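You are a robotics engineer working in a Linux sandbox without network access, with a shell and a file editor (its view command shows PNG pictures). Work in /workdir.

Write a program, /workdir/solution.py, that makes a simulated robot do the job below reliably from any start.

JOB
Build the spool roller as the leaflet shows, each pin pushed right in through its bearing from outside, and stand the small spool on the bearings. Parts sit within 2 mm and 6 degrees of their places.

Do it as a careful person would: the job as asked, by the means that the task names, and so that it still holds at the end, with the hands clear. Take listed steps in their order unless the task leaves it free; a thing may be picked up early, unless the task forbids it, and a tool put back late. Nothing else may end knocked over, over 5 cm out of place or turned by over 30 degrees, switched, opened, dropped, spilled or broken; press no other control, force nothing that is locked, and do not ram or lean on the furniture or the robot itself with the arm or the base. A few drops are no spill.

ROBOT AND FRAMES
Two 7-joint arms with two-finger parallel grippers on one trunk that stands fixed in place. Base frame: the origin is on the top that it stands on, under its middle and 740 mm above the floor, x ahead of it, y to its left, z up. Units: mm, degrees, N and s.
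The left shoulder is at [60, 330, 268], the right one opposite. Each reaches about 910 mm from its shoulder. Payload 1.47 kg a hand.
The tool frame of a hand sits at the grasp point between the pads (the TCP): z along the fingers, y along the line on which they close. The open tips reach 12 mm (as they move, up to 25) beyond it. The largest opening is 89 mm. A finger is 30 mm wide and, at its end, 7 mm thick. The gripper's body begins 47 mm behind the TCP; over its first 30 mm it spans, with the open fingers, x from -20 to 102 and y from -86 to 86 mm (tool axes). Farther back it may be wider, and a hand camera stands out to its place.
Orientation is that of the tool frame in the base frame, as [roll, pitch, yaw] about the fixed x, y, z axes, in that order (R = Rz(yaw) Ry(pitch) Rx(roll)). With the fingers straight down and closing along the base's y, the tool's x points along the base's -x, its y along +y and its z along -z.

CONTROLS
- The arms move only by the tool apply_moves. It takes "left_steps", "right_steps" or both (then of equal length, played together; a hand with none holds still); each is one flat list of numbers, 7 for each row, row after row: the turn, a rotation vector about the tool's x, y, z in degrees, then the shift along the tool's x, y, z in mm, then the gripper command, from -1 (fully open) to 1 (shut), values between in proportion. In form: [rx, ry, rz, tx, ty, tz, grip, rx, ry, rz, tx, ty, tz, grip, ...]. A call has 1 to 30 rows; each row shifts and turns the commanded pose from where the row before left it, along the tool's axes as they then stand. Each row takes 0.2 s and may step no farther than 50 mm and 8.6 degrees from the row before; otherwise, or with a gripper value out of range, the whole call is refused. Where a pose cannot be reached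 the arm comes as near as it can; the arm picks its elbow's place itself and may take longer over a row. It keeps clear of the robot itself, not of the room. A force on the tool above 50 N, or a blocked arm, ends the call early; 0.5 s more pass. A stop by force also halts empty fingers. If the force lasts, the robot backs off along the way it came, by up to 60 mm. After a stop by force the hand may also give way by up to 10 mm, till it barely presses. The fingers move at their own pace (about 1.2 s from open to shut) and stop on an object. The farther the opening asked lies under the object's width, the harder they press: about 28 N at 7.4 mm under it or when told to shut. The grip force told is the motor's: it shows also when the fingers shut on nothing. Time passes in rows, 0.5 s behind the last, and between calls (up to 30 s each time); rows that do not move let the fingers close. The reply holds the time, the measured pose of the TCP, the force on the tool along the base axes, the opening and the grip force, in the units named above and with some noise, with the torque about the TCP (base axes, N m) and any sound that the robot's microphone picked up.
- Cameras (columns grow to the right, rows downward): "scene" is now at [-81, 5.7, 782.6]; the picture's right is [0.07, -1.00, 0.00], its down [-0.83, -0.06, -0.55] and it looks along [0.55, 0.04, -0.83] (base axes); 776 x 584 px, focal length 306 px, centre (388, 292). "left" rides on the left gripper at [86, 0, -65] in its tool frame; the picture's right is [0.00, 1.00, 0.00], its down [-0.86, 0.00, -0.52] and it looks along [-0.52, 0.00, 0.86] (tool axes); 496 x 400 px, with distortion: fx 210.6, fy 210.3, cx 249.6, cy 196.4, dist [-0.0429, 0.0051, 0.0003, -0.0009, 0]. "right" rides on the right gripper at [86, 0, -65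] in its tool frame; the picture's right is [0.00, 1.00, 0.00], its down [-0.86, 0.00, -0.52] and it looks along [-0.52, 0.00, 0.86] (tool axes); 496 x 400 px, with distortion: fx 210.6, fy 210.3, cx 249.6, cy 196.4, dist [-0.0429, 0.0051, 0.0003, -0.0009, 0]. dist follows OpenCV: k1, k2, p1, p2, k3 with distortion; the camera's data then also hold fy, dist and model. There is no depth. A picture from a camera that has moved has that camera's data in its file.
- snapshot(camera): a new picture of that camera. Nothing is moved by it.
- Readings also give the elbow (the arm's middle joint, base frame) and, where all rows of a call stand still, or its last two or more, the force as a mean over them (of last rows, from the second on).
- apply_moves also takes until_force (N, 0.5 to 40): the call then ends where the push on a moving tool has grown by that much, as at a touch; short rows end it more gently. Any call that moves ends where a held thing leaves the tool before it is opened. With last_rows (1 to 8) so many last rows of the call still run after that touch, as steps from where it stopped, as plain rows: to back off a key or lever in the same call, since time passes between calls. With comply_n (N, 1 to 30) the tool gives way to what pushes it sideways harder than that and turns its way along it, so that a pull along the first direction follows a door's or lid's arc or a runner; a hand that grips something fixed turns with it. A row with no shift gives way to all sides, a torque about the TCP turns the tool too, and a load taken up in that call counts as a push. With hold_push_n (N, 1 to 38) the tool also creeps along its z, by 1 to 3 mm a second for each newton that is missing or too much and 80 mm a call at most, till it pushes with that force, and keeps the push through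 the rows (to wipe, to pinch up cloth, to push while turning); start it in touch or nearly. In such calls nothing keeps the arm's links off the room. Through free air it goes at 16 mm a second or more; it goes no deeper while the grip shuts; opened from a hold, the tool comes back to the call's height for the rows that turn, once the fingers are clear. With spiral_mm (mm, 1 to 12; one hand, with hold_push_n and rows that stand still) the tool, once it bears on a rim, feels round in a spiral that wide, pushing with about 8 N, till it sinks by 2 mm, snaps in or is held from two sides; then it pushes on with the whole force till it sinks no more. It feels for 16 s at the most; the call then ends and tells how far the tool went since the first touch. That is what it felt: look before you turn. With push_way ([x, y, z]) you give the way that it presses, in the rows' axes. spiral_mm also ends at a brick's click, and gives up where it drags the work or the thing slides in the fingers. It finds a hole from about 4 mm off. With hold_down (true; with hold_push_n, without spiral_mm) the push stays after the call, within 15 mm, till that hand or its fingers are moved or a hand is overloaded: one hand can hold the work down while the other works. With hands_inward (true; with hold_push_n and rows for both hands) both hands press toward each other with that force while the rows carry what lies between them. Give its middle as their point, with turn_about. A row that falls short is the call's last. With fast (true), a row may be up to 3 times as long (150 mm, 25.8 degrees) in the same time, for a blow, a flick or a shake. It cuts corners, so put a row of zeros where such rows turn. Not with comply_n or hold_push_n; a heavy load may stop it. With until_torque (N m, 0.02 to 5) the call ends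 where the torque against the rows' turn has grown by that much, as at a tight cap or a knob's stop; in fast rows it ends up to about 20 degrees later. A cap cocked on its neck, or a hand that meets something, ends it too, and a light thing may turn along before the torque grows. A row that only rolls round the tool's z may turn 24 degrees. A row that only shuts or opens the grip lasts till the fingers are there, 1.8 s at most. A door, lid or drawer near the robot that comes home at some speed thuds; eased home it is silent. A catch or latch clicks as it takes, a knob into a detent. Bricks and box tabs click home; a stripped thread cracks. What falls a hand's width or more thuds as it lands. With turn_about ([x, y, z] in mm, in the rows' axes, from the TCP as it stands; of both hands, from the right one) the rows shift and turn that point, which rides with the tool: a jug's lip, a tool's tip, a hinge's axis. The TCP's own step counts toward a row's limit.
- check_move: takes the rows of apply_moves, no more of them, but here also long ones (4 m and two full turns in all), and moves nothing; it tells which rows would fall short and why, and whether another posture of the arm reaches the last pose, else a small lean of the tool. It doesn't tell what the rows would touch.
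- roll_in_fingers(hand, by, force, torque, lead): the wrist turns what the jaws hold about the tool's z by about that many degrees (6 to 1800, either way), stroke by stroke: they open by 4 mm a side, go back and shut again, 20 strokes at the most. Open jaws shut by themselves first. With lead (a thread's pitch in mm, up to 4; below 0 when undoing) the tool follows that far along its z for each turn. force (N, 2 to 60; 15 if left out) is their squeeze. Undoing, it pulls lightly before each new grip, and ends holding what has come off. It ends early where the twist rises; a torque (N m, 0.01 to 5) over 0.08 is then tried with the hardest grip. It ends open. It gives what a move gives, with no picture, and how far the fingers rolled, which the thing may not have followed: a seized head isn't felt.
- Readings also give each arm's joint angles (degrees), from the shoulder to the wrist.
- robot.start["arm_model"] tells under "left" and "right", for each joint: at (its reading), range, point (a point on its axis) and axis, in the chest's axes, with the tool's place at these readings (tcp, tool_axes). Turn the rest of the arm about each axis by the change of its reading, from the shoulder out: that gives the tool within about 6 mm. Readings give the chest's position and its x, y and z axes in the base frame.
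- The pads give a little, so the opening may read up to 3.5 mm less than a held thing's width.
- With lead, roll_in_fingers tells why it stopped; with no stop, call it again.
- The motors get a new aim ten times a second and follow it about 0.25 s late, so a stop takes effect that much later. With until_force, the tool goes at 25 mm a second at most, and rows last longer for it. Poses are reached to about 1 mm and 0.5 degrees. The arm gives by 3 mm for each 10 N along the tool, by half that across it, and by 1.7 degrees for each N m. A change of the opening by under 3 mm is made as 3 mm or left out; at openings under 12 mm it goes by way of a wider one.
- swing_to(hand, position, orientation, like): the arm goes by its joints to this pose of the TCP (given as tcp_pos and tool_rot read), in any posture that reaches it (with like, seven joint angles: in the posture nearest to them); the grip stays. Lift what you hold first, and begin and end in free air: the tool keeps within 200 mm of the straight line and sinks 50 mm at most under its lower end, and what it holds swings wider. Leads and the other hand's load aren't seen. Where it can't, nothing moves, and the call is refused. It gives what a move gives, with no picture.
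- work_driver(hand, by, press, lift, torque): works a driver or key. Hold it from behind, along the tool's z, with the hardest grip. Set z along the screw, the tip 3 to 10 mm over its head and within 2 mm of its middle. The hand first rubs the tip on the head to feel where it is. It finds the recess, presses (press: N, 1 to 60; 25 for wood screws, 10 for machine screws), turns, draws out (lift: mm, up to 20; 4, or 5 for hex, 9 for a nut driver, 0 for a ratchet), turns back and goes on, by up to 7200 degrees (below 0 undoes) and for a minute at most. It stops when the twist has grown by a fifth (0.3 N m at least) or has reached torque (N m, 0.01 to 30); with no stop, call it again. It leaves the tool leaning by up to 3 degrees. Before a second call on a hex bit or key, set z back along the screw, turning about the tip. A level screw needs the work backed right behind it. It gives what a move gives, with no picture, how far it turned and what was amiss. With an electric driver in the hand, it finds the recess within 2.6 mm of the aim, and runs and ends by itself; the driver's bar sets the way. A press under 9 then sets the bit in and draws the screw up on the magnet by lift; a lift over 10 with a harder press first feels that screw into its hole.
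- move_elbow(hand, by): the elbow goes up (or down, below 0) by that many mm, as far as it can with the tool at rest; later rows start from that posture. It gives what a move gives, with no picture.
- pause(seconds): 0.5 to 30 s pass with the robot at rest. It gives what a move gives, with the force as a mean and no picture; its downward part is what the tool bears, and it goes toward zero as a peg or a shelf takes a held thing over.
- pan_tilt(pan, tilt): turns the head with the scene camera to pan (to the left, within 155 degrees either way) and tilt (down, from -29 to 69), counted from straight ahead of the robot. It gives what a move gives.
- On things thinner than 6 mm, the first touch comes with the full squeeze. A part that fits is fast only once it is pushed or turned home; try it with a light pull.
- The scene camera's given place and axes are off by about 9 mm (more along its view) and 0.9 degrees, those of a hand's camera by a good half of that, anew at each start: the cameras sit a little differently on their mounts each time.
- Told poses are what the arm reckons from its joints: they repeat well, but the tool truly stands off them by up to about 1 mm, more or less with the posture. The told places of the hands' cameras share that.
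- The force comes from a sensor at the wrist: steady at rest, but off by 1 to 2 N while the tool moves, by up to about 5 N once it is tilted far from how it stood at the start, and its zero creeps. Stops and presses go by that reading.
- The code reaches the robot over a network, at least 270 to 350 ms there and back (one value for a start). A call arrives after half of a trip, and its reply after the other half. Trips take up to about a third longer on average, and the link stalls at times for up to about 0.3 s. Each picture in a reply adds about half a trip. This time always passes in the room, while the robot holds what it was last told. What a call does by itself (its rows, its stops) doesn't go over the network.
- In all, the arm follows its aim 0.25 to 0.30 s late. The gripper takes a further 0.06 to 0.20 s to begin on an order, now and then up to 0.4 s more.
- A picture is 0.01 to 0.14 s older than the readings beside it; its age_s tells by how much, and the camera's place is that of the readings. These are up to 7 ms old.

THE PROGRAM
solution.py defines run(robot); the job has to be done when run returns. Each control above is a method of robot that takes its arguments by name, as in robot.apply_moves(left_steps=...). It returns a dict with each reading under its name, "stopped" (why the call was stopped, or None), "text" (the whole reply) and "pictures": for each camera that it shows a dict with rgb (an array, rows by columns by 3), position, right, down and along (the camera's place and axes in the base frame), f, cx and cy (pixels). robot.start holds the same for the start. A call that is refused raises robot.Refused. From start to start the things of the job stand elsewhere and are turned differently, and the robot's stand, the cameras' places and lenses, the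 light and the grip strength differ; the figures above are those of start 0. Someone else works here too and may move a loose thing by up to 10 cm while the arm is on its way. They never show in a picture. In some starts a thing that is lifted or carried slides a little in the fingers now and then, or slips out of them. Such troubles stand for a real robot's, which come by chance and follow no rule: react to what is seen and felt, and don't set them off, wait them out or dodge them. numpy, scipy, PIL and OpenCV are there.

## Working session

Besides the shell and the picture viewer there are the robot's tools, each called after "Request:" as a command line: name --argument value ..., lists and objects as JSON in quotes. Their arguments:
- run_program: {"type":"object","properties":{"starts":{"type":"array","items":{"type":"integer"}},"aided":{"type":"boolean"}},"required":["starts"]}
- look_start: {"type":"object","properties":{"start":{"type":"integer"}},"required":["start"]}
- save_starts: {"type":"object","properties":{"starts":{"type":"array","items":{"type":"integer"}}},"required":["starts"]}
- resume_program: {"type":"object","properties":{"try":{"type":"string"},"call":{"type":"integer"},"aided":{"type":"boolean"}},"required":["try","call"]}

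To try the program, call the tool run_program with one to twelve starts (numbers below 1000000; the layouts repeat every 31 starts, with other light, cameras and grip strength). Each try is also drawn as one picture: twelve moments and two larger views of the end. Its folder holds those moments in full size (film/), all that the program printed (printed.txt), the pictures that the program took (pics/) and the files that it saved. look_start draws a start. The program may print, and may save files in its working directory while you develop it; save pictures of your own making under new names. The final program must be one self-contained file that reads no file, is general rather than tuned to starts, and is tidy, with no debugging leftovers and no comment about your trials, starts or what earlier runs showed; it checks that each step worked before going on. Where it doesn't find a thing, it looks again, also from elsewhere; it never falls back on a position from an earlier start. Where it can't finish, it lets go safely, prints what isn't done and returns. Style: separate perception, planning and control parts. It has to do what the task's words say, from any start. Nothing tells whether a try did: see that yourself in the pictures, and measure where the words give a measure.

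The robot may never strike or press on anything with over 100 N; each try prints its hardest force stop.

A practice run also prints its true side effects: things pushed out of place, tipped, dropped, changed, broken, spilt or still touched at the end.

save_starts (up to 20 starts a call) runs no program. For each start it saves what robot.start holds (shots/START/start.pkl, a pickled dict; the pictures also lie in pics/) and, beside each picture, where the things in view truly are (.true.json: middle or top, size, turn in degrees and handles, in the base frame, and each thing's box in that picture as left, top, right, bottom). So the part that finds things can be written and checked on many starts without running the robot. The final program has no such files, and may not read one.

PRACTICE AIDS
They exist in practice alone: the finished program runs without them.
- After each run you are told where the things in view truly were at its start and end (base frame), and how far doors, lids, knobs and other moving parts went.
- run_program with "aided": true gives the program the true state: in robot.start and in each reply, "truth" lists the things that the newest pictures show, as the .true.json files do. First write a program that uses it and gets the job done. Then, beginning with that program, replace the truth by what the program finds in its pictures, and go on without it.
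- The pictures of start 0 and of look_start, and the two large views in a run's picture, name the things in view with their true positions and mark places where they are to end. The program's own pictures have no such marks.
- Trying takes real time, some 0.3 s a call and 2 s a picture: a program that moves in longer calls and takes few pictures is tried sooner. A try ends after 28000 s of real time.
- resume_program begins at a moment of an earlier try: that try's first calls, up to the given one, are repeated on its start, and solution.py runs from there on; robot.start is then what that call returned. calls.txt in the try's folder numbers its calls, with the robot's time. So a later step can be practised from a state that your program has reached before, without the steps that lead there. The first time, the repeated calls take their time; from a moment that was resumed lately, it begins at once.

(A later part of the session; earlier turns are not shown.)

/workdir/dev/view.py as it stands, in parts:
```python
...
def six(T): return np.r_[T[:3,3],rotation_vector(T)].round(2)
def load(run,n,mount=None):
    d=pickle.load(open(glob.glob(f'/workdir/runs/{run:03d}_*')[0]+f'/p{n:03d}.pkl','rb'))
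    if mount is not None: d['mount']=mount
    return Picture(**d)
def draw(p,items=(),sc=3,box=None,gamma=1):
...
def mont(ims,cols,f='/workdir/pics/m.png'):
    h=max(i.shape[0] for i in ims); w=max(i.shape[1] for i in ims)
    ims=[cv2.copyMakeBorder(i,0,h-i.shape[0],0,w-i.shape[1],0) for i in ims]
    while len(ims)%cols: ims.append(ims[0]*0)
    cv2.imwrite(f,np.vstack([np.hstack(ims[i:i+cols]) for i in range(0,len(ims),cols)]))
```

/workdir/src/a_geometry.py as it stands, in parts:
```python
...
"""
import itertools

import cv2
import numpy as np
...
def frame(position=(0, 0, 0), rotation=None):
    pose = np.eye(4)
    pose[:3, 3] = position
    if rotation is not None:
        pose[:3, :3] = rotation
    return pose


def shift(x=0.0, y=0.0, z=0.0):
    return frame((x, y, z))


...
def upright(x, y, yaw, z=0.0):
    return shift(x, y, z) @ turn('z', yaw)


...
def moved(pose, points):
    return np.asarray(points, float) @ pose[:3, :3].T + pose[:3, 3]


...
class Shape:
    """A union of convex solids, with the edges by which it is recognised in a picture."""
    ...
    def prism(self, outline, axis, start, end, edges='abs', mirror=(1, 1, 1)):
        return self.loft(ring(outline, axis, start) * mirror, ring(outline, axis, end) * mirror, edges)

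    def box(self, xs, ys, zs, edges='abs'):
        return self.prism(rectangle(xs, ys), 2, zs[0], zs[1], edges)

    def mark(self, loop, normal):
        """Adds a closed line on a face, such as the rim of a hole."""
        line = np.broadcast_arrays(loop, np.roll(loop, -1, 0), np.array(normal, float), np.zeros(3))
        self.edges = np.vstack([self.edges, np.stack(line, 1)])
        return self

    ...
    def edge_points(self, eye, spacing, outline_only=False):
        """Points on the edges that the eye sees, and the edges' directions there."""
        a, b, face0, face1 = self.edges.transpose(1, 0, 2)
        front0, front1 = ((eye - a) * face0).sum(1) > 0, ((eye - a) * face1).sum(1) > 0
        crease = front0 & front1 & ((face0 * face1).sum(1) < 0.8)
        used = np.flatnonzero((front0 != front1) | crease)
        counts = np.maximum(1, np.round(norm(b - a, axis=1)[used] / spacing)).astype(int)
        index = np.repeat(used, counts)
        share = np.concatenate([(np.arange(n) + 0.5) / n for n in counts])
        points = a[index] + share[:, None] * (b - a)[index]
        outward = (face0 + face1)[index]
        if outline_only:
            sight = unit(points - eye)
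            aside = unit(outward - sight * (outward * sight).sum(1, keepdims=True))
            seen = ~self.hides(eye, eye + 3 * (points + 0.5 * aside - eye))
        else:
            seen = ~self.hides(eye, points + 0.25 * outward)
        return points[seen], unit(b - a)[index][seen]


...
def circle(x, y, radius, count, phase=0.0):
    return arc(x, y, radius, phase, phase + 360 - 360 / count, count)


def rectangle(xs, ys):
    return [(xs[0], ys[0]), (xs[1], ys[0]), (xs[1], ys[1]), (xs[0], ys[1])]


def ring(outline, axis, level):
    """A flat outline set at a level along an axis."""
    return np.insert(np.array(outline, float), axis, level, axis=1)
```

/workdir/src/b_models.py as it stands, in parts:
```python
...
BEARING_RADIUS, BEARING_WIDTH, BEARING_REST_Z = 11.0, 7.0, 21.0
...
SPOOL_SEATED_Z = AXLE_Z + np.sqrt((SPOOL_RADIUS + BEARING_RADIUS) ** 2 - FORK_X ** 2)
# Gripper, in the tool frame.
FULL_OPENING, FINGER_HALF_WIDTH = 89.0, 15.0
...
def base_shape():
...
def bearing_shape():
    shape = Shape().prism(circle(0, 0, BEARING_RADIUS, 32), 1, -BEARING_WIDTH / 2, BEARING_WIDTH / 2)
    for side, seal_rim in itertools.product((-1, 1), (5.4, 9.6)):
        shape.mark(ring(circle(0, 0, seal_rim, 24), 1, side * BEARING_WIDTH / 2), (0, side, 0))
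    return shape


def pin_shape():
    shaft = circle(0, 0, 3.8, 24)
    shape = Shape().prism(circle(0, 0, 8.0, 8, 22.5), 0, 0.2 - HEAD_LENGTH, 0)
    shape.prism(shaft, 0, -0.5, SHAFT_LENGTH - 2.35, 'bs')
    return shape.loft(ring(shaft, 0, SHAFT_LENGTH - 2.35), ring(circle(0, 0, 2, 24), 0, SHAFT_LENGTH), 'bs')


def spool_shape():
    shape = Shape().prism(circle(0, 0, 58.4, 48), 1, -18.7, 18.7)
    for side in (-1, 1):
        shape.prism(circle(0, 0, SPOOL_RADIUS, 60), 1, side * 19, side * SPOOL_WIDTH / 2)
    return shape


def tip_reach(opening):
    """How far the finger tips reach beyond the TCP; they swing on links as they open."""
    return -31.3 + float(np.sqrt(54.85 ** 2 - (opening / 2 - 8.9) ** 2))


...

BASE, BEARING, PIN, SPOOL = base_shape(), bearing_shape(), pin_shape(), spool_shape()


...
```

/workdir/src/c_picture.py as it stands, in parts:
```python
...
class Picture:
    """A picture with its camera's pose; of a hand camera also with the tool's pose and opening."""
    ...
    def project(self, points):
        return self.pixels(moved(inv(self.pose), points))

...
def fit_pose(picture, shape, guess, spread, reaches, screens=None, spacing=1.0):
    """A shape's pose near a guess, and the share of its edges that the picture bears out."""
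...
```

View /workdir/pics/m.png

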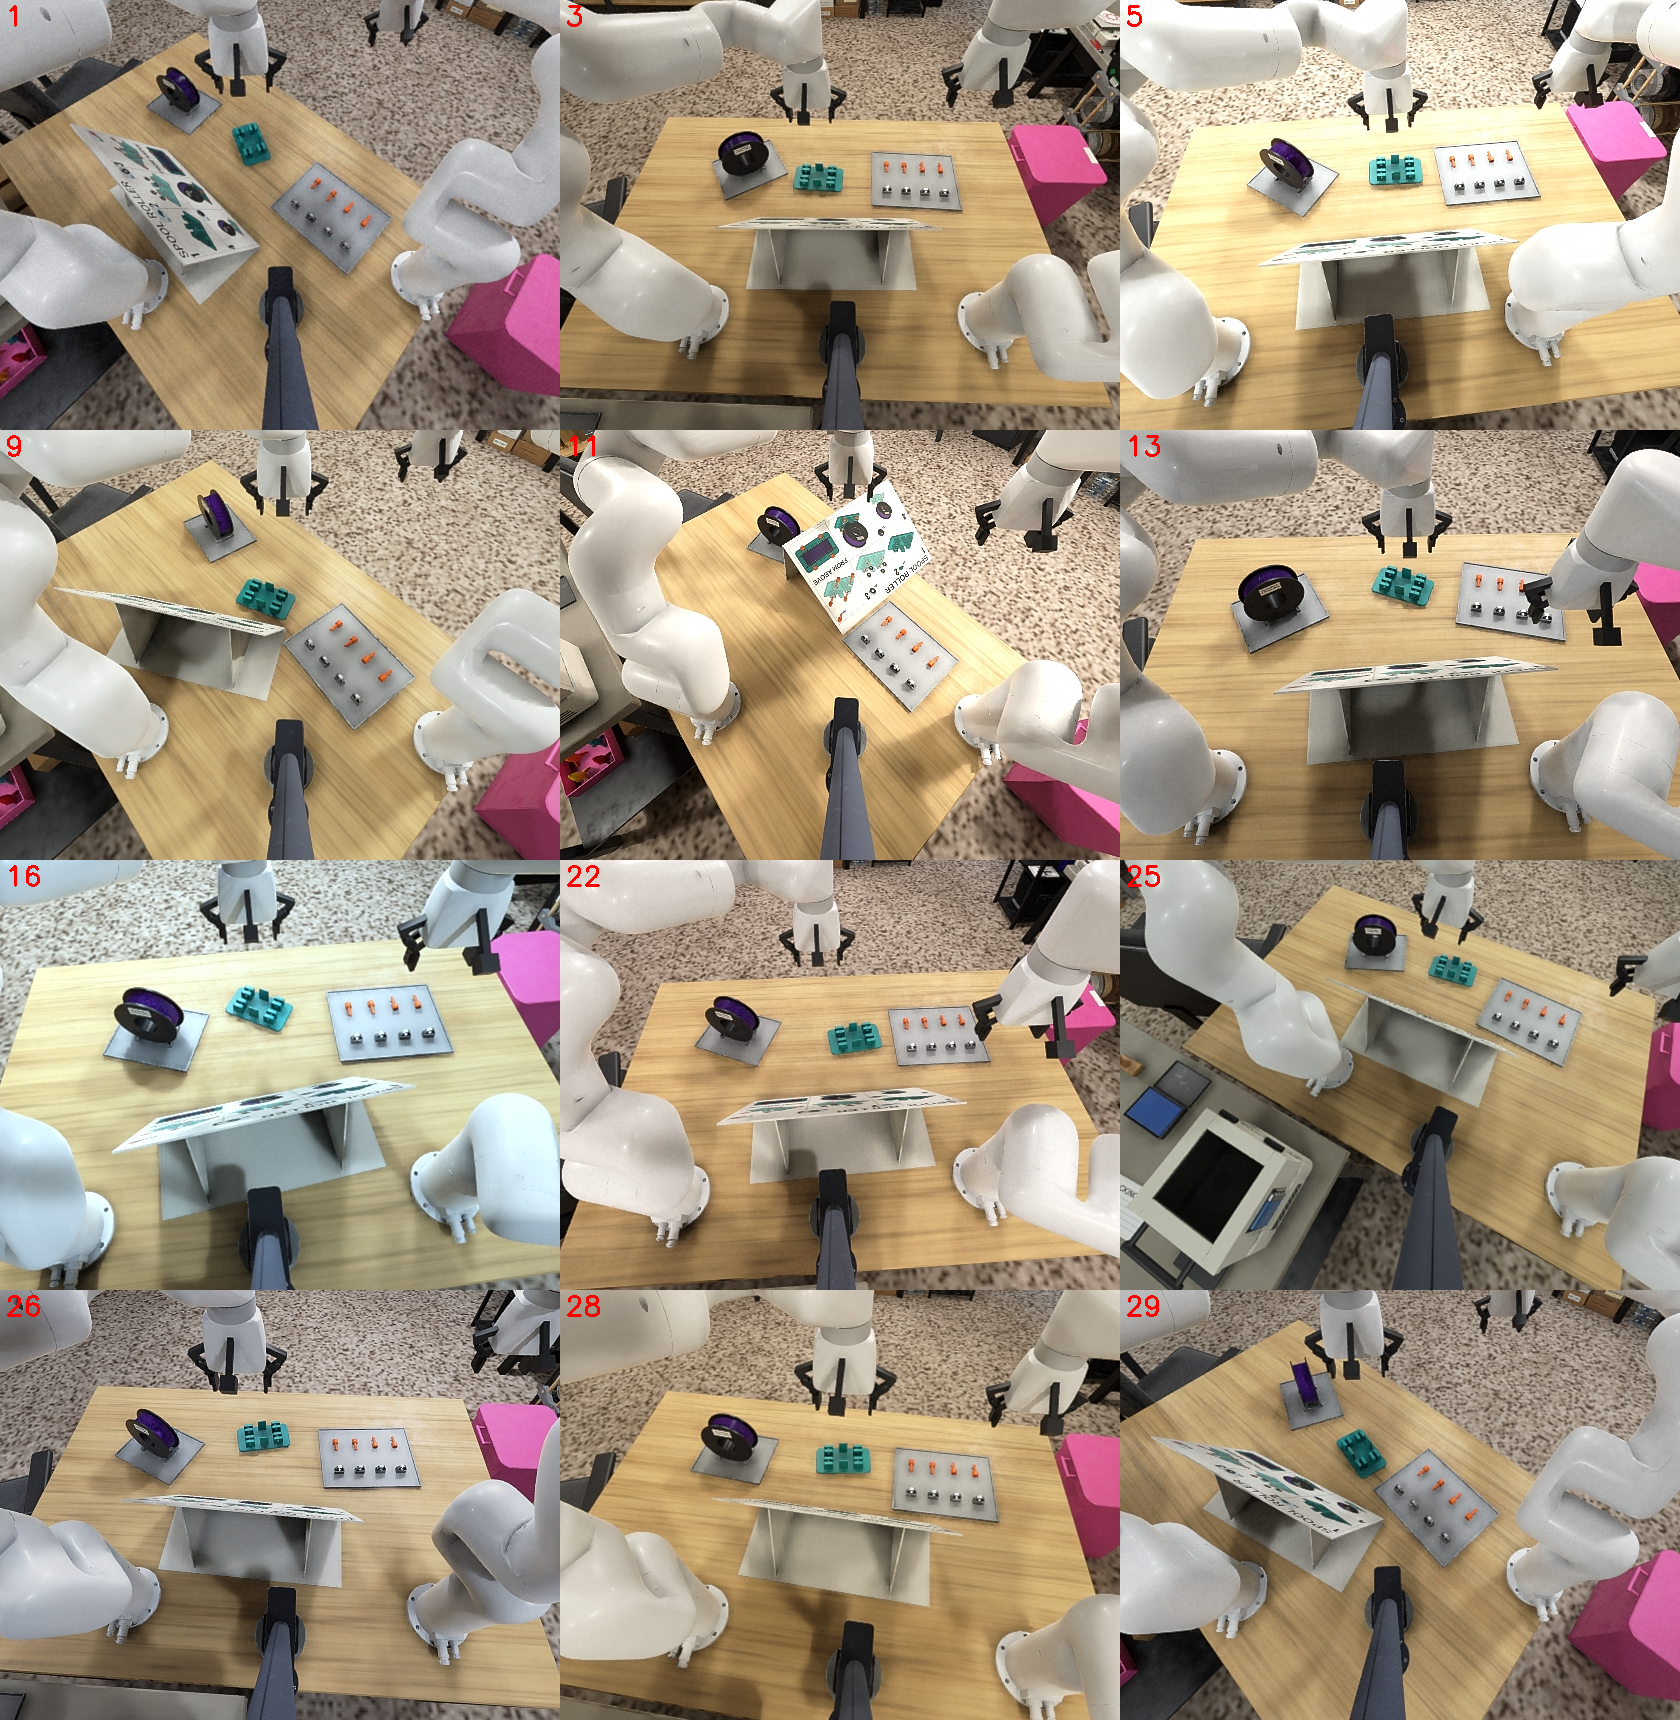

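Request:
save_starts --starts '[42,73,104]'

```text
shots/42: start.pkl, pics/000_scene.true.json, pics/000_right.true.json, pics/000_left.true.json
shots/73: start.pkl, pics/000_scene.true.json, pics/000_right.true.json, pics/000_left.true.json
shots/104: start.pkl, pics/000_scene.true.json, pics/000_right.true.json, pics/000_left.true.json
```

```bash
cd /workdir && cat > /tmp/v.py <<'E'
exec(open('/workdir/dev/view.py').read())
import json
for s in (42,73,104):
    t=json.load(open(f'shots/{s}/pics/000_scene.true.json'))['things']
    print(s,[(x['name'],x['centre'],x['yaw'],x['tilt']) for x in t if x['name'] in('leaflet','roller base')])
rows=[]
for s in range(31):
    st=pickle.load(open(f'shots/{s}/start.pkl','rb'))
    for cam in ('scene','left'):
        t=json.load(open(f'shots/{s}/pics/000_{cam}.true.json'))['things']
        rgb=st['pictures'][cam]['rgb'];hsv=cv2.cvtColor(cv2.GaussianBlur(rgb,(0,0),.7).astype(np.float32)/255,cv2.COLOR_RGB2HSV)
        out=f'{s:2d} {cam:5s}'
        for name,f in (('roller base',lambda h:(h[...,0]>140)&(h[...,0]<215)&(h[...,1]>.35)),('axle pin',lambda h:((h[...,0]<30)|(h[...,0]>350))&(h[...,1]>.5)),('small spool',lambda h:(h[...,0]>240)&(h[...,0]<320)&(h[...,1]>.4))):
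            v=[]
            for x in t:
                if x['name']==name:
                    l,tp,r,b=x['box'];h=hsv[max(tp,0):b,max(l,0):r];v.append(h[f(h)])
            v=np.vstack(v) if v else np.zeros((0,3))
            out+=' | '+(f'{len(v):4d} H{np.percentile(v[:,0],10):4.0f}{np.percentile(v[:,0],90):4.0f} S{np.median(v[:,1]):.2f} V{np.median(v[:,2]):.2f}' if len(v) else ' '*26)
        h=hsv[(hsv[...,0]>20)&(hsv[...,0]<70)&(hsv[...,1]>.25)&(hsv[...,2]>.35)]
        out+=f' | wood H{np.percentile(h[:,0],5):3.0f}{np.percentile(h[:,0],95):3.0f} S{np.percentile(h[:,1],50):.2f} {np.percentile(h[:,1],99):.2f}'
        if cam=='scene' or s%3==0: print(out)
E
python3 /tmp/v.py
```

```text
42 [('leaflet', [508.0, -33.0, 76.0], 135.0, 99)]
73 [('leaflet', [508.0, -33.0, 76.0], 135.0, 99)]
104 [('leaflet', [507.0, -38.0, 76.0], 136.0, 99)]
 0 scene | 1059 H 177 183 S0.75 V0.40 |  129 H  16  21 S0.63 V0.74 |  438 H 258 265 S0.80 V0.25 | wood H 34 44 S0.35 0.62
 0 left  | 3570 H 179 183 S0.78 V0.44 |  843 H  17  22 S0.76 V0.76 |  463 H 261 268 S0.80 V0.18 | wood H 36 42 S0.34 0.49
 1 scene | 1021 H 177 183 S0.74 V0.35 |  137 H  14  19 S0.62 V0.73 |  395 H 260 270 S0.71 V0.22 | wood H 31 38 S0.39 0.56
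 2 scene | 1171 H 174 183 S0.48 V0.59 |   30 H  18  22 S0.55 V0.73 |  407 H 265 292 S0.67 V0.27 | wood H 35 44 S0.36 0.55
 3 scene | 1033 H 168 174 S0.50 V0.45 |   97 H  17  19 S0.60 V0.78 |  289 H 267 280 S0.64 V0.22 | wood H 30 38 S0.43 0.57
 3 left  | 5568 H 176 180 S0.71 V0.45 |  702 H  16  21 S0.72 V0.84 | 2077 H 264 272 S0.73 V0.29 | wood H 31 38 S0.42 0.52
 4 scene | 1667 H 174 180 S0.54 V0.46 |  206 H  16  22 S0.64 V0.84 |  721 H 267 273 S0.71 V0.28 | wood H 25 37 S0.41 0.52
 5 scene | 1237 H 171 178 S0.48 V0.64 |   45 H  19  26 S0.57 V0.85 |  560 H 269 288 S0.66 V0.26 | wood H 31 51 S0.40 0.55
 6 scene | 1465 H 174 179 S0.68 V0.33 |  215 H  17  21 S0.63 V0.75 |  470 H 264 273 S0.72 V0.20 | wood H 30 39 S0.43 0.55Traceback (most recent call last):
  File "/tmp/v.py", line 17, in <module>
    l,tp,r,b=x['box'];h=hsv[max(tp,0):b,max(l,0):r];v.append(h[f(h)])
             ~^^^^^^^
KeyError: 'box'
```

```bash
cd /workdir && sed -i "s/if x\['name'\]==name:/if x['name']==name and 'box' in x:/; s/range(31)/range(6,31)/" /tmp/v.py && python3 /tmp/v.py | tail -n +4
```

```text
 6 scene | 1465 H 174 179 S0.68 V0.33 |  215 H  17  21 S0.63 V0.75 |  470 H 264 273 S0.72 V0.20 | wood H 30 39 S0.43 0.55
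 6 left  | 6336 H 177 179 S0.78 V0.36 |  125 H  18  23 S0.79 V0.81 | 1143 H 263 268 S0.79 V0.23 | wood H 35 41 S0.40 0.49
 7 scene | 1476 H 176 182 S0.57 V0.53 |  167 H  18  23 S0.61 V0.83 |  353 H 256 263 S0.68 V0.29 | wood H 38 44 S0.35 0.46
 8 scene | 1033 H 174 179 S0.52 V0.55 |   74 H  14  20 S0.59 V0.87 |  451 H 269 278 S0.69 V0.35 | wood H 26 39 S0.41 0.59
 9 scene | 1410 H 170 177 S0.68 V0.40 |  222 H  16  21 S0.67 V0.72 |  494 H 268 272 S0.75 V0.29 | wood H 31 43 S0.40 0.60
 9 left  | 5792 H 173 177 S0.77 V0.51 |  317 H  20  27 S0.69 V0.96 | 1291 H 269 274 S0.76 V0.43 | wood H 31 52 S0.36 0.54
10 scene | 1138 H 170 176 S0.71 V0.33 |  179 H  17  20 S0.62 V0.75 |  140 H 266 274 S0.58 V0.18 | wood H 29 39 S0.42 0.62
11 scene |                            |  115 H  19  26 S0.59 V0.89 |  270 H 269 281 S0.61 V0.35 | wood H 28 43 S0.41 0.63
12 scene | 1044 H 174 180 S0.71 V0.37 |  132 H  15  19 S0.62 V0.80 |  444 H 266 273 S0.78 V0.21 | wood H 24 36 S0.42 0.60
12 left  | 7625 H 180 184 S0.80 V0.43 |  621 H  18  28 S0.75 V0.80 | 2057 H 262 267 S0.78 V0.31 | wood H 34 41 S0.35 0.48
13 scene | 1496 H 171 179 S0.54 V0.45 |  109 H  16  21 S0.59 V0.81 |  563 H 265 274 S0.71 V0.21 | wood H 31 39 S0.41 0.53
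14 scene |  929 H 180 185 S0.73 V0.38 |  121 H  13  18 S0.63 V0.60 |  259 H 255 263 S0.64 V0.25 | wood H 32 41 S0.36 0.54
15 scene | 1494 H 185 191 S0.63 V0.51 |  115 H  12  18 S0.61 V0.75 |  620 H 254 262 S0.73 V0.28 | wood H 31 37 S0.32 0.43
15 left  | 3179 H 186 191 S0.67 V0.44 |  365 H  14  20 S0.68 V0.65 | 2208 H 256 262 S0.83 V0.27 | wood H 33 38 S0.32 0.41
16 scene | 1744 H 182 187 S0.60 V0.61 |   63 H  20  24 S0.57 V0.80 |  777 H 256 268 S0.67 V0.37 | wood H 45 52 S0.28 0.41
17 scene | 1085 H 164 173 S0.47 V0.50 |   60 H  18  21 S0.58 V0.75 |  308 H 273 300 S0.69 V0.23 | wood H 30 41 S0.39 0.57
18 scene | 1266 H 172 177 S0.59 V0.51 |  136 H  17  20 S0.63 V0.70 |  515 H 265 273 S0.68 V0.26 | wood H 34 43 S0.41 0.53
18 left  | 2751 H 171 176 S0.61 V0.49 |  377 H  18  21 S0.69 V0.73 | 1754 H 268 273 S0.78 V0.27 | wood H 34 42 S0.42 0.51
19 scene | 1238 H 176 183 S0.59 V0.44 |  118 H  16  19 S0.59 V0.80 |  479 H 261 266 S0.67 V0.26 | wood H 36 41 S0.38 0.49
20 scene | 1008 H 181 186 S0.60 V0.56 |   13 H  15  20 S0.53 V0.84 |  361 H 256 266 S0.65 V0.31 | wood H 35 41 S0.33 0.62
21 scene | 1247 H 174 183 S0.54 V0.46 |  111 H  16  21 S0.60 V0.85 |  410 H 264 286 S0.70 V0.21 | wood H 32 37 S0.39 0.52
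21 left  | 3941 H 178 185 S0.65 V0.55 |  550 H  17  23 S0.68 V0.88 | 2379 H 258 266 S0.71 V0.37 | wood H 35 41 S0.35 0.44
22 scene | 1197 H 173 178 S0.58 V0.43 |  109 H  16  18 S0.60 V0.78 |  524 H 268 277 S0.67 V0.27 | wood H 26 37 S0.42 0.55
23 scene | 1577 H 173 180 S0.65 V0.49 |  145 H  18  21 S0.60 V0.79 |  478 H 261 268 S0.68 V0.29 | wood H 36 43 S0.38 0.51
24 scene | 1693 H 174 181 S0.56 V0.45 |  145 H  17  21 S0.60 V0.87 |  592 H 262 274 S0.63 V0.25 | wood H 32 38 S0.40 0.51
24 left  | 3949 H 179 186 S0.65 V0.49 |  477 H  17  23 S0.69 V0.81 | 2062 H 257 264 S0.74 V0.27 | wood H 38 44 S0.31 0.43
25 scene |  909 H 172 178 S0.57 V0.44 |   87 H  18  20 S0.58 V0.73 |  265 H 261 273 S0.64 V0.26 | wood H 34 42 S0.40 0.55
26 scene | 1175 H 179 187 S0.55 V0.49 |   64 H  15  20 S0.59 V0.72 |  629 H 259 264 S0.75 V0.27 | wood H 34 40 S0.34 0.48
27 scene | 1689 H 182 189 S0.59 V0.50 |  157 H  13  21 S0.60 V0.74 |  523 H 253 262 S0.69 V0.27 | wood H 34 40 S0.33 0.44
27 left  | 3304 H 183 188 S0.63 V0.42 |  374 H  14  20 S0.68 V0.66 | 1623 H 258 265 S0.74 V0.25 | wood H 31 37 S0.36 0.43
28 scene | 1280 H 168 172 S0.54 V0.47 |  161 H  18  20 S0.60 V0.79 |  452 H 271 281 S0.64 V0.27 | wood H 31 39 S0.44 0.57
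29 scene | 1289 H 174 181 S0.72 V0.29 |  167 H  16  20 S0.63 V0.73 |  557 H 264 269 S0.80 V0.26 | wood H 31 39 S0.40 0.53
30 scene | 1077 H 162 171 S0.47 V0.45 |  142 H  17  22 S0.60 V0.89 |  736 H 278 291 S0.72 V0.31 | wood H 23 39 S0.39 0.60
30 left  | 4807 H 172 177 S0.60 V0.56 |  654 H  16  23 S0.69 V0.90 | 4123 H 271 274 S0.76 V0.42 | wood H 26 51 S0.40 0.53
```

```bash
cd /workdir && cat > /tmp/v.py <<'E'
exec(open('/workdir/dev/view.py').read())
ims=[draw(load(8,n),sc=1.5,box=(0,0,496,400)) for n in (3,7)]
for s,c in ((5,'right'),(16,'right'),(22,'right'),(25,'left')):
    st=pickle.load(open(f'shots/{s}/start.pkl','rb'))
    ims.append(cv2.resize(st['pictures'][c]['rgb'][...,::-1],None,fx=1.5,fy=1.5,interpolation=cv2.INTER_CUBIC))
mont(ims,2)
E
python3 /tmp/v.py; grep bearing runs/008_start21/printed.txt
```

```text
bearing 3 [ 399.18 -401.96   20.93    0.      0.     91.93] 0.8360655737704918
bearing 7 [ 397.31 -345.91   20.98    0.      0.     91.94] 0.7967213114754098
bearing 11 [ 395.18 -289.97   20.89    0.      0.     92.22] 0.8819672131147541
bearing 15 [ 392.99 -233.83   20.88    0.      0.     91.93] 0.8885245901639345
```

View /workdir/pics/m.png

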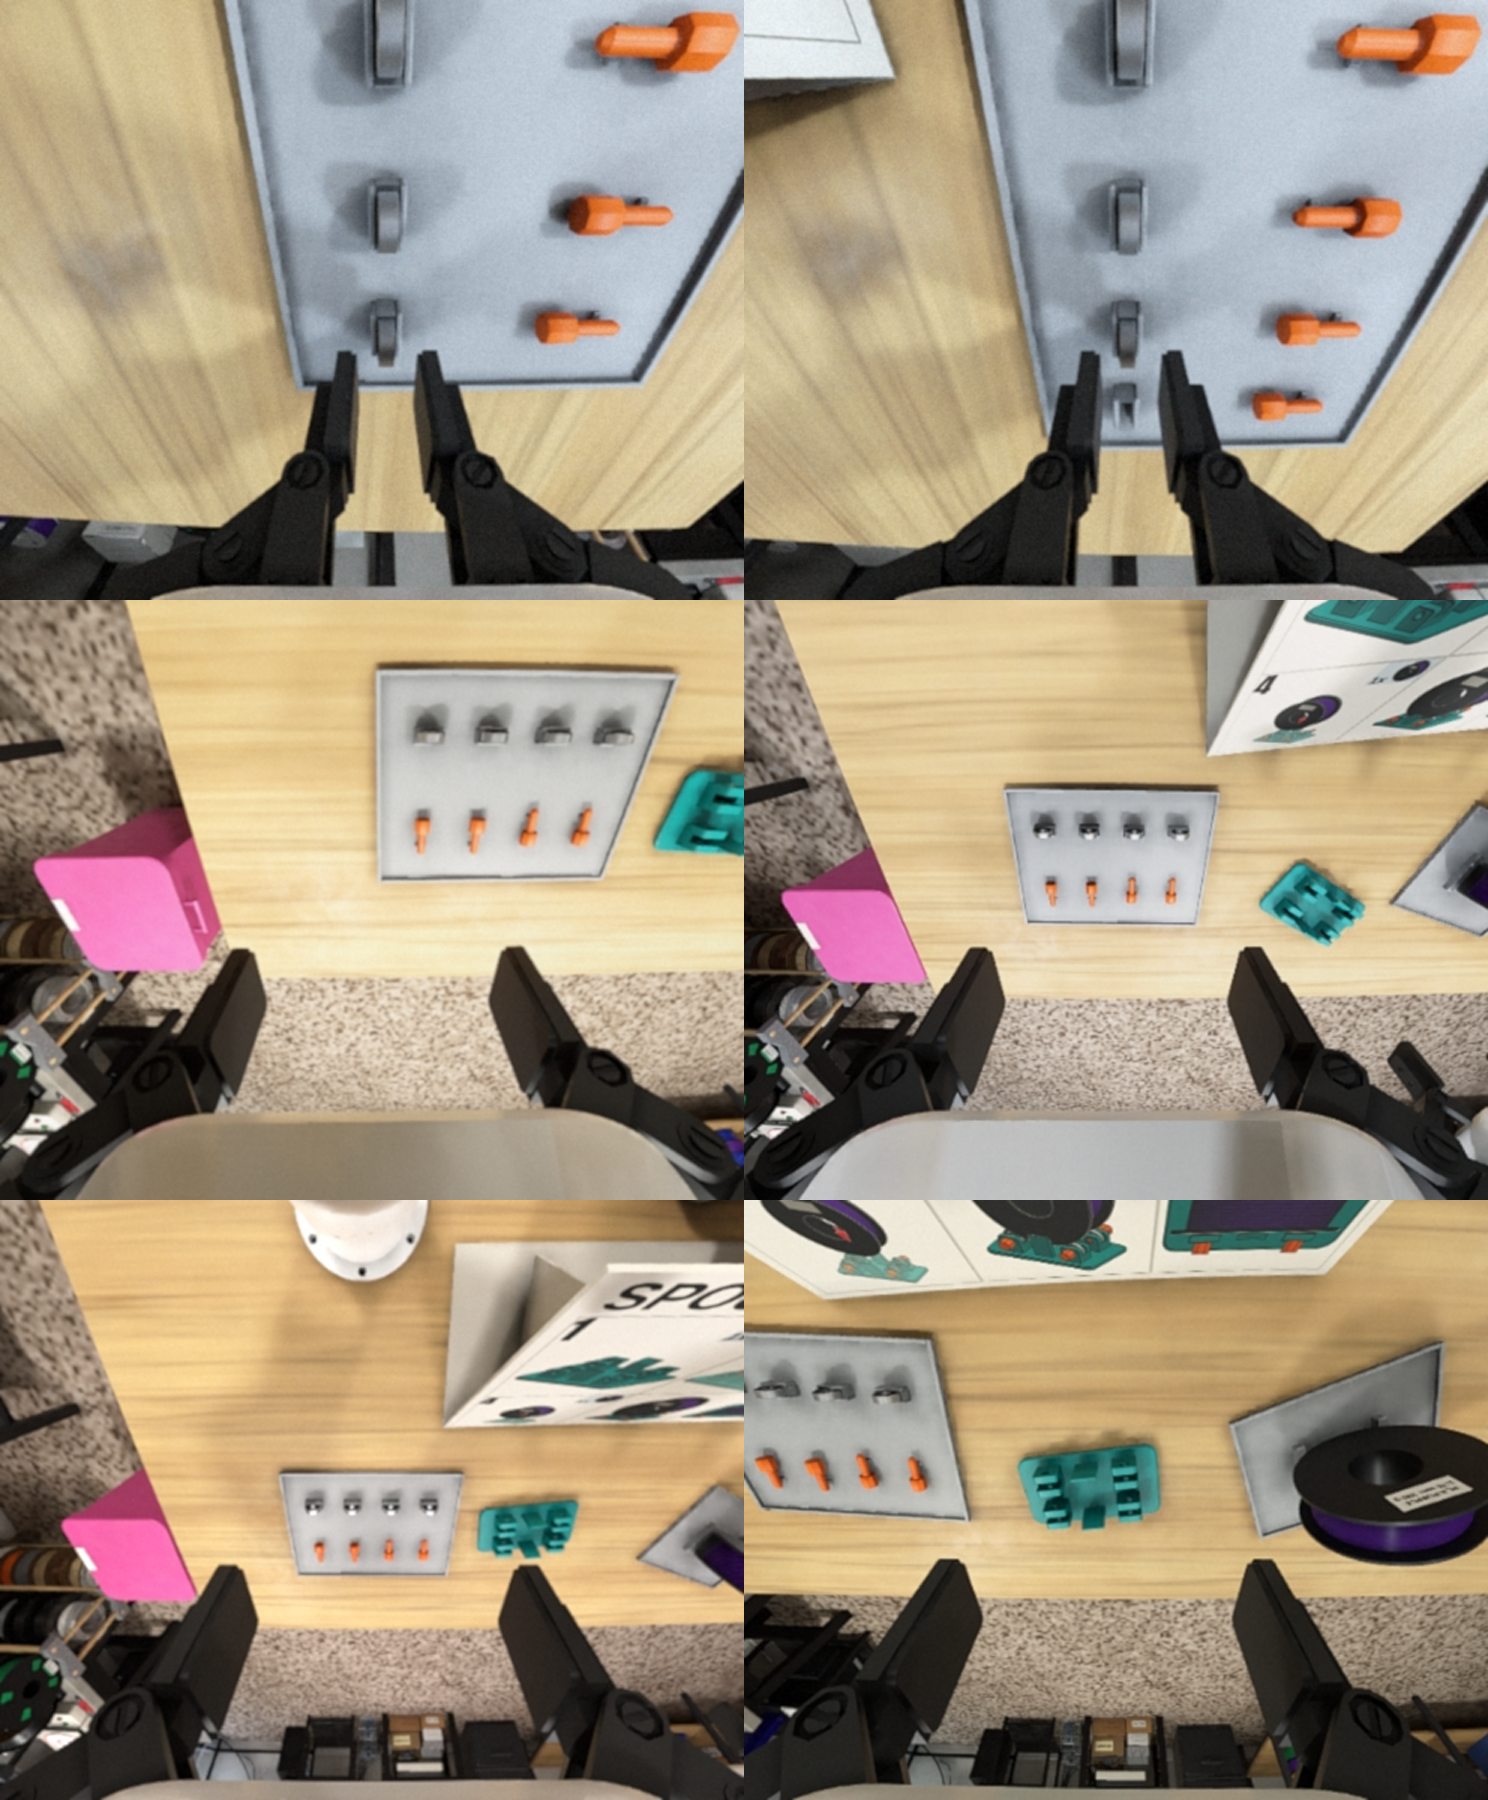

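```bash
cd /workdir && cat > /tmp/v.py <<'E'
exec(open('/workdir/dev/view.py').read())
def tray(h=9,t=3):
    s=Shape().box((-130,130),(-100,100),(0,4),'')
    for k in (-1,1):
        s.box((-130,130),(k*(100-t),k*100),(0,h));s.box((k*(130-t),k*130),(-100,100),(0,h))
    return s
T=upright(446,-317,92)
a=load(8,3);b=load(10,1);c=load(10,5)
for h in (6,7,8,9,10,11,12):
  for t in (2,3,4):
    print(h,t,[(six(P)[[0,1,5]],round(s,2)) for P,s in (fit_pose(p,tray(h,t),T,[2,2,0,0,0,1],[3,2,1.5],spacing=3) for p in (a,b,c))])
mont([draw(a,[],sc=5,box=(170,170,330,280)),draw(b,[],sc=2,box=(0,0,496,400)),draw(c,[],sc=2,box=(0,0,496,400)),draw(load(10,8),sc=5,box=(340,170,496,330))],2)
E
python3 /tmp/v.py
```

```text
6 2 [(array([ 445.56, -317.12,   92.79]), np.float64(0.45)), (array([ 445.23, -317.49,   92.03]), np.float64(0.46)), (array([ 445.83, -316.73,   91.64]), np.float64(0.49))]
6 3 [(array([ 446.26, -316.02,   92.01]), np.float64(0.53)), (array([ 445.24, -317.41,   92.01]), np.float64(0.49)), (array([ 445.07, -315.42,   91.53]), np.float64(0.53))]
6 4 [(array([ 445.27, -316.04,   92.04]), np.float64(0.73)), (array([ 445.19, -317.67,   92.06]), np.float64(0.76)), (array([ 444.64, -317.18,   92.06]), np.float64(0.8))]
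7 2 [(array([ 445.68, -316.99,   91.99]), np.float64(0.5)), (array([ 445.38, -317.01,   92.01]), np.float64(0.5)), (array([ 444.88, -317.51,   91.99]), np.float64(0.61))]
7 3 [(array([ 445.71, -318.08,   92.02]), np.float64(0.53)), (array([ 445.38, -316.93,   91.99]), np.float64(0.55)), (array([ 444.66, -315.85,   91.93]), np.float64(0.67))]
7 4 [(array([ 445.71, -319.2 ,   91.97]), np.float64(0.88)), (array([ 445.35, -317.18,   92.05]), np.float64(0.83)), (array([ 445.06, -317.53,   92.09]), np.float64(0.8))]
8 2 [(array([ 446.  , -315.91,   92.04]), np.float64(0.49)), (array([ 445.5 , -316.59,   92.02]), np.float64(0.49)), (array([ 445.5 , -317.86,   92.05]), np.float64(0.47))]
8 3 [(array([ 446.23, -317.37,   92.47]), np.float64(0.55)), (array([ 445.51, -316.47,   91.99]), np.float64(0.53)), (array([ 444.69, -316.39,   92.07]), np.float64(0.68))]
8 4 [(array([ 446.05, -318.14,   92.02]), np.float64(0.75)), (array([ 445.51, -316.75,   92.05]), np.float64(0.78)), (array([ 445.52, -316.13,   92.09]), np.float64(0.78))]
9 2 [(array([ 446.43, -317.43,   92.05]), np.float64(0.51)), (array([ 445.59, -316.15,   92.05]), np.float64(0.46)), (array([ 445.83, -316.54,   91.99]), np.float64(0.48))]
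9 3 [(array([ 446.43, -317.32,   92.05]), np.float64(0.63)), (array([ 445.59, -316.07,   92.02]), np.float64(0.51)), (array([ 445.19, -316.94,   92.23]), np.float64(0.68))]
9 4 [(array([ 446.37, -317.08,   92.09]), np.float64(0.99)), (array([ 445.64, -316.32,   92.06]), np.float64(0.79)), (array([ 445.96, -316.46,   92.06]), np.float64(0.73))]
10 2 [(array([ 446.76, -316.31,   92.07]), np.float64(0.49)), (array([ 445.77, -317.74,   92.07]), np.float64(0.48)), (array([ 446.15, -316.85,   91.9 ]), np.float64(0.48))]
10 3 [(array([ 446.78, -316.19,   92.06]), np.float64(0.43)), (array([ 445.69, -315.66,   92.05]), np.float64(0.51)), (array([ 445.7 , -317.2 ,   92.15]), np.float64(0.58))]
10 4 [(array([ 446.66, -315.95,   92.  ]), np.float64(0.77)), (array([ 445.78, -315.83,   92.07]), np.float64(0.76)), (array([ 446.46, -316.86,   92.07]), np.float64(0.7))]
11 2 [(array([ 445.17, -317.14,   92.02]), np.float64(0.47)), (array([ 445.9 , -317.28,   92.07]), np.float64(0.43)), (array([ 445.15, -317.56,   92.2 ]), np.float64(0.61))]
11 3 [(array([ 447.08, -315.05,   92.06]), np.float64(0.54)), (array([ 445.87, -318.3 ,   92.1 ]), np.float64(0.42)), (array([ 446.18, -317.53,   92.1 ]), np.float64(0.53))]
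11 4 [(array([ 447.  , -314.84,   92.04]), np.float64(0.77)), (array([ 445.94, -315.37,   92.06]), np.float64(0.71)), (array([ 447.03, -317.25,   92.11]), np.float64(0.71))]
12 2 [(array([ 445.47, -315.99,   91.99]), np.float64(0.49)), (array([ 446.06, -316.81,   92.06]), np.float64(0.39)), (array([ 445.65, -317.84,   92.12]), np.float64(0.54))]
12 3 [(array([ 444.48, -317.08,   92.04]), np.float64(0.46)), (array([ 445.3 , -317.85,   92.07]), np.float64(0.55)), (array([ 446.76, -317.89,   92.12]), np.float64(0.55))]
12 4 [(array([ 447.44, -317.94,   91.99]), np.float64(0.7)), (array([ 446.11, -314.88,   92.05]), np.float64(0.65)), (array([ 445.8 , -317.52,   91.94]), np.float64(0.61))]
```

View /workdir/pics/m.png

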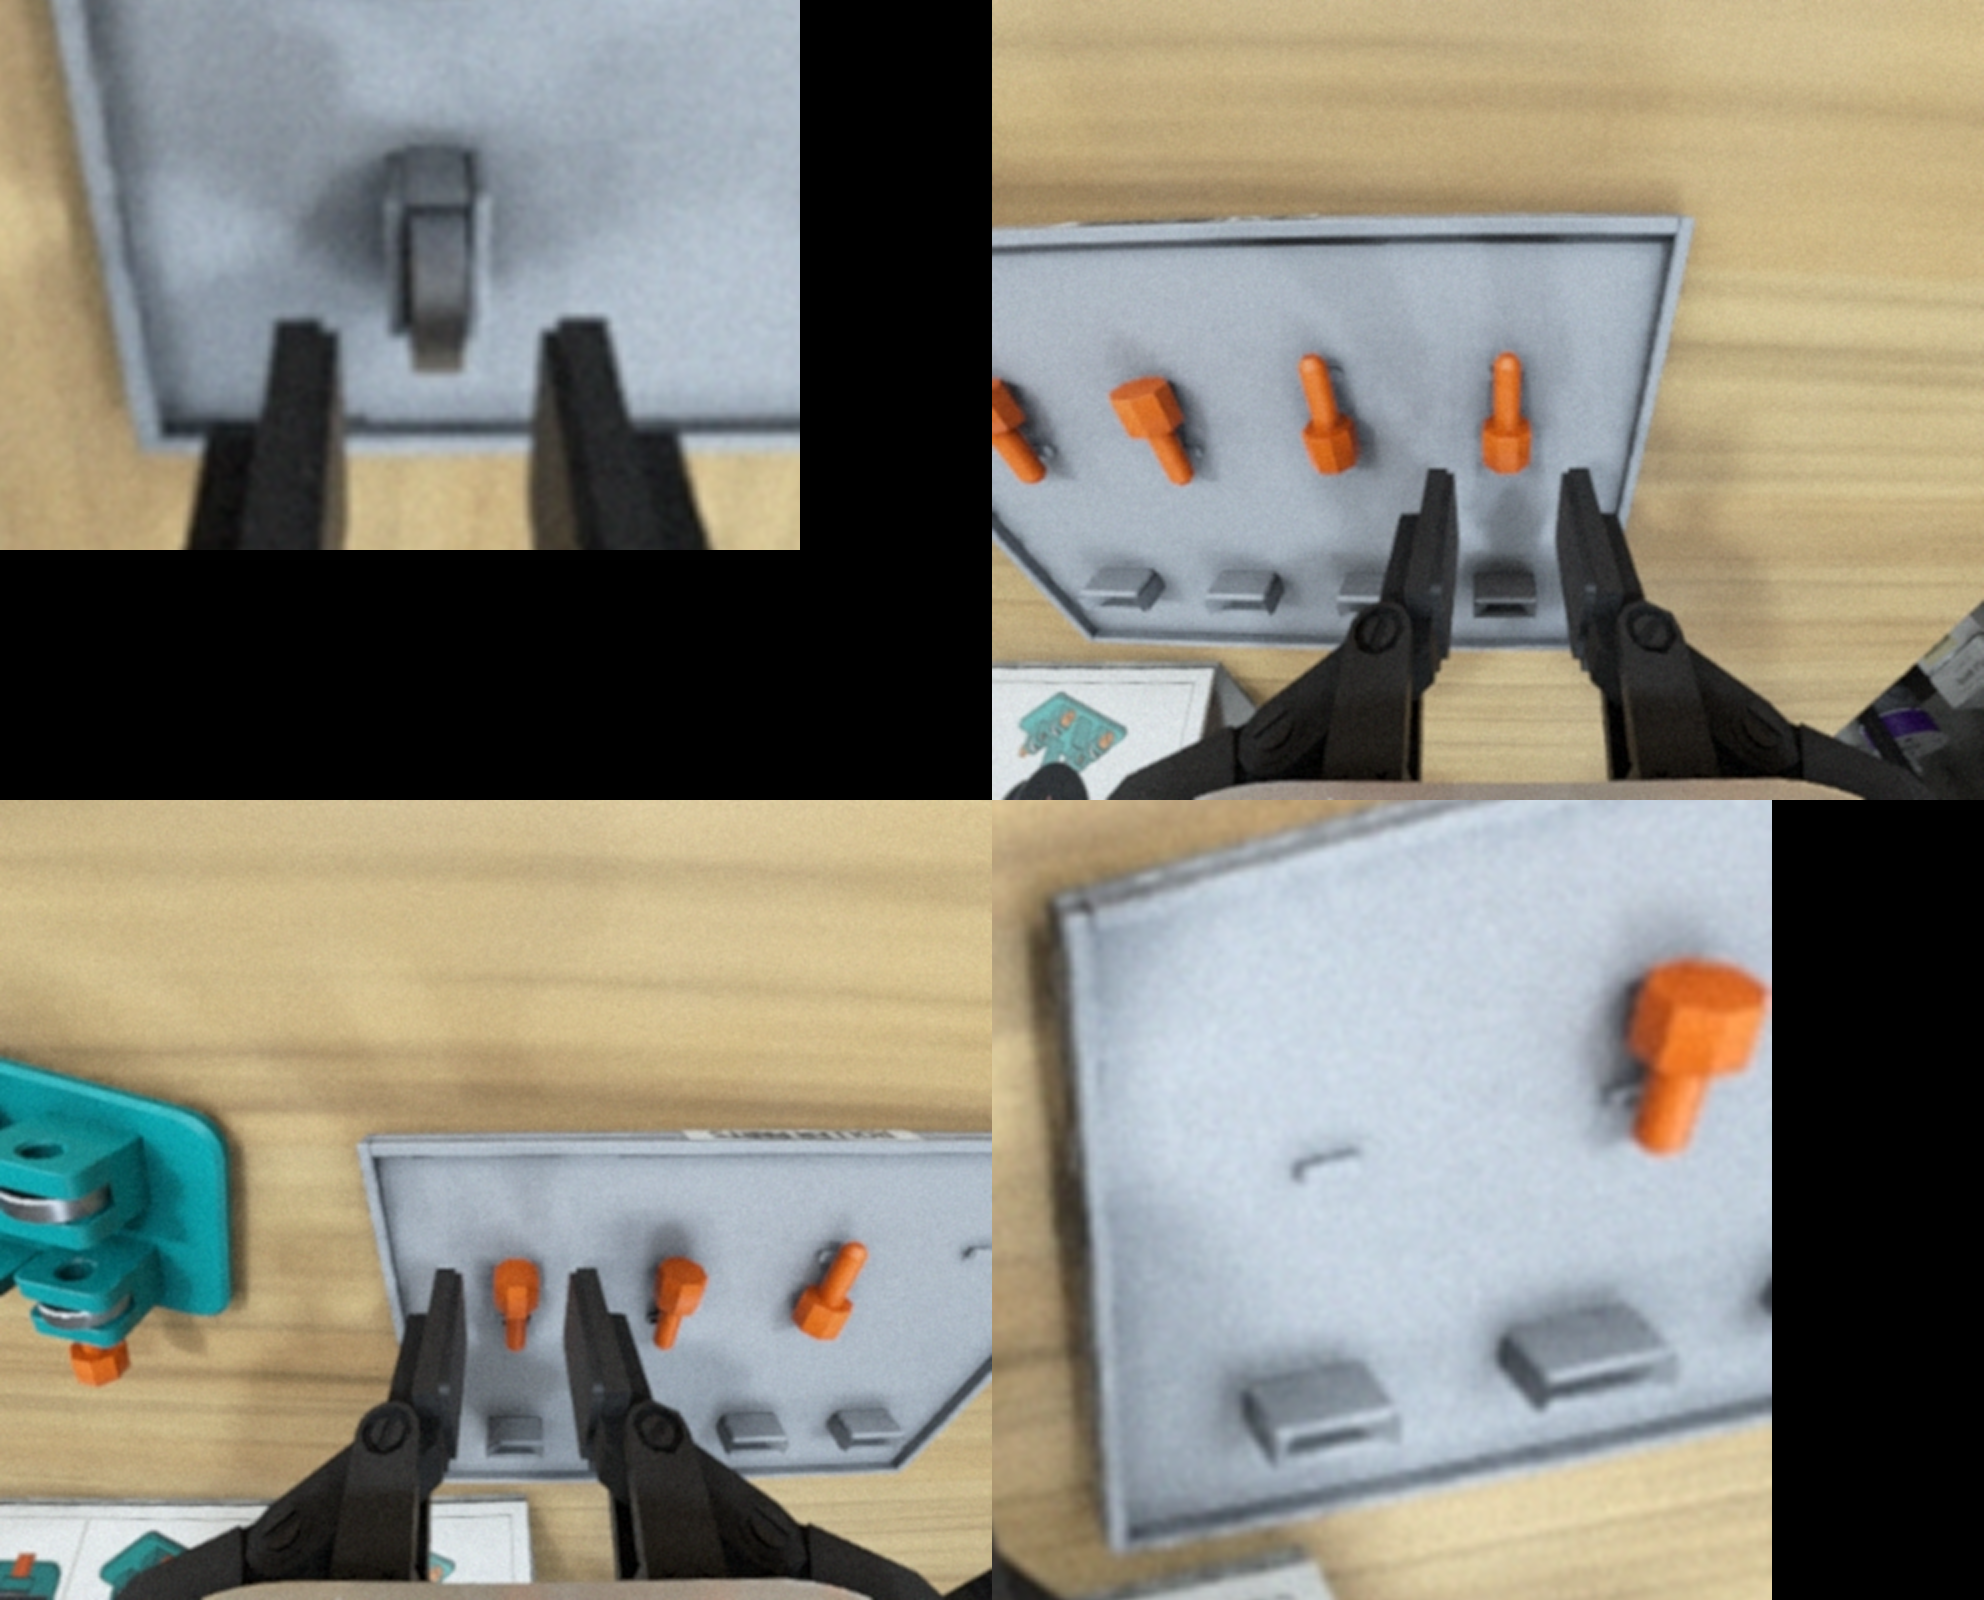

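```bash
cd /workdir && python3 - <<'E'
import re
s=open('src/a_geometry.py').read()
s=s.replace("import itertools\n","import itertools\nfrom functools import cached_property\n")
s=s.replace('''        counts = np.maximum(1, np.round(norm(b - a, axis=1)[used] / spacing)).astype(int)
        index = np.repeat(used, counts)
        share = np.concatenate([(np.arange(n) + 0.5) / n for n in counts])
''','''        counts = np.maximum(1, np.round(norm(b - a, axis=1)[used] / spacing)).astype(int)
        index = np.repeat(used, counts)
        share = np.concatenate([[]] + [(np.arange(n) + 0.5) / n for n in counts])
''')
open('src/a_geometry.py','w').write(s)

s=open('src/b_models.py').read()
s=s.replace('''def tip_reach(opening):''','''def tray_shape():
    shape = Shape().box((-130, 130), (-100, 100), (0, TRAY_FLOOR), '')
    for side in (-1, 1):
        shape.box((-130, 130), (side * 96, side * 100), (0, TRAY_RIM), 'ab')
        shape.box((side * 126, side * 130), (-100, 100), (0, TRAY_RIM), 'ab')
    return shape.mark(ring(rectangle((-125.8, 125.8), (-95.8, 95.8)), 2, TRAY_FLOOR), (0, 0, 1))


def leaflet_shape():
    shape = Shape().prism([(-96.5, 0), (-93, 0), (29, 264), (27, 265)], 0, -210, 210)
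    shape.box((-210, 210), (-94, 96.5), (0, 2), 'b')
    for x in (-140, 140):
        shape.prism([(-93, 0), (96, 0), (15, 235)], 0, x - 1, x + 1, '')
    return shape


def tip_reach(opening):''')
s=s.replace("# Gripper, in the tool frame.","""# Parts tray: origin on the table under its middle, x along the rows, y toward the bearings' pockets.
TRAY_FLOOR, TRAY_RIM = 4.0, 9.0
POCKETS = [shift(x, 50, BEARING_REST_Z) for x in (84, 28, -28, -84)]
# Gripper, in the tool frame.""")
s=s.replace("BASE, BEARING, PIN, SPOOL = base_shape(), bearing_shape(), pin_shape(), spool_shape()","BASE, BEARING, PIN, SPOOL = base_shape(), bearing_shape(), pin_shape(), spool_shape()\nTRAY, LEAFLET = tray_shape(), leaflet_shape()")
open('src/b_models.py','w').write(s)
E
cat > /tmp/v.py <<'E'
exec(open('/workdir/dev/view.py').read())
import json
ims=[]
for s,c in ((1,'scene'),(9,'scene'),(16,'scene'),(22,'right')):
    st=pickle.load(open(f'shots/{s}/start.pkl','rb'))
    t={x['name']:x for x in json.load(open(f'shots/{s}/pics/000_scene.true.json'))['things']}
    p=Picture(st['pictures'][c])
    l=t['leaflet'];L=upright(*l['centre'][:2],l['yaw'])
    L2,sp=fit_pose(p,LEAFLET,L,[15,15,5,0,0,3],[10,8,6,4,3,2,1.5],spacing=6);print(six(inv(L)@L2),sp)
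    P,_=LEAFLET.edge_points((inv(L2)@p.pose)[:3,3],12)
    im=cv2.resize(p.rgb[...,::-1],None,fx=3,fy=3,interpolation=cv2.INTER_CUBIC);uv=(p.project(moved(L2,P))+.5)*3-.5
    for q in uv: cv2.circle(im,tuple(int(x) for x in q),2,(0,0,255),-1)
    a=np.maximum(uv.min(0)-20,0).astype(int);b=(uv.max(0)+20).astype(int);ims.append(im[a[1]:b[1],a[0]:b[0]])
mont(ims,2)
E
python3 /tmp/v.py
```

```text
[6.18 5.26 9.04 0.   0.   2.55] 0.5257510729613734
[-15.04   5.74 -10.46   0.     0.     2.28] 0.5578947368421052
[-1.02  1.57  7.87  0.    0.   -1.21] 0.509090909090909
[ 3.01  2.12 -4.08  0.    0.    0.2 ] 0.5793357933579336
```

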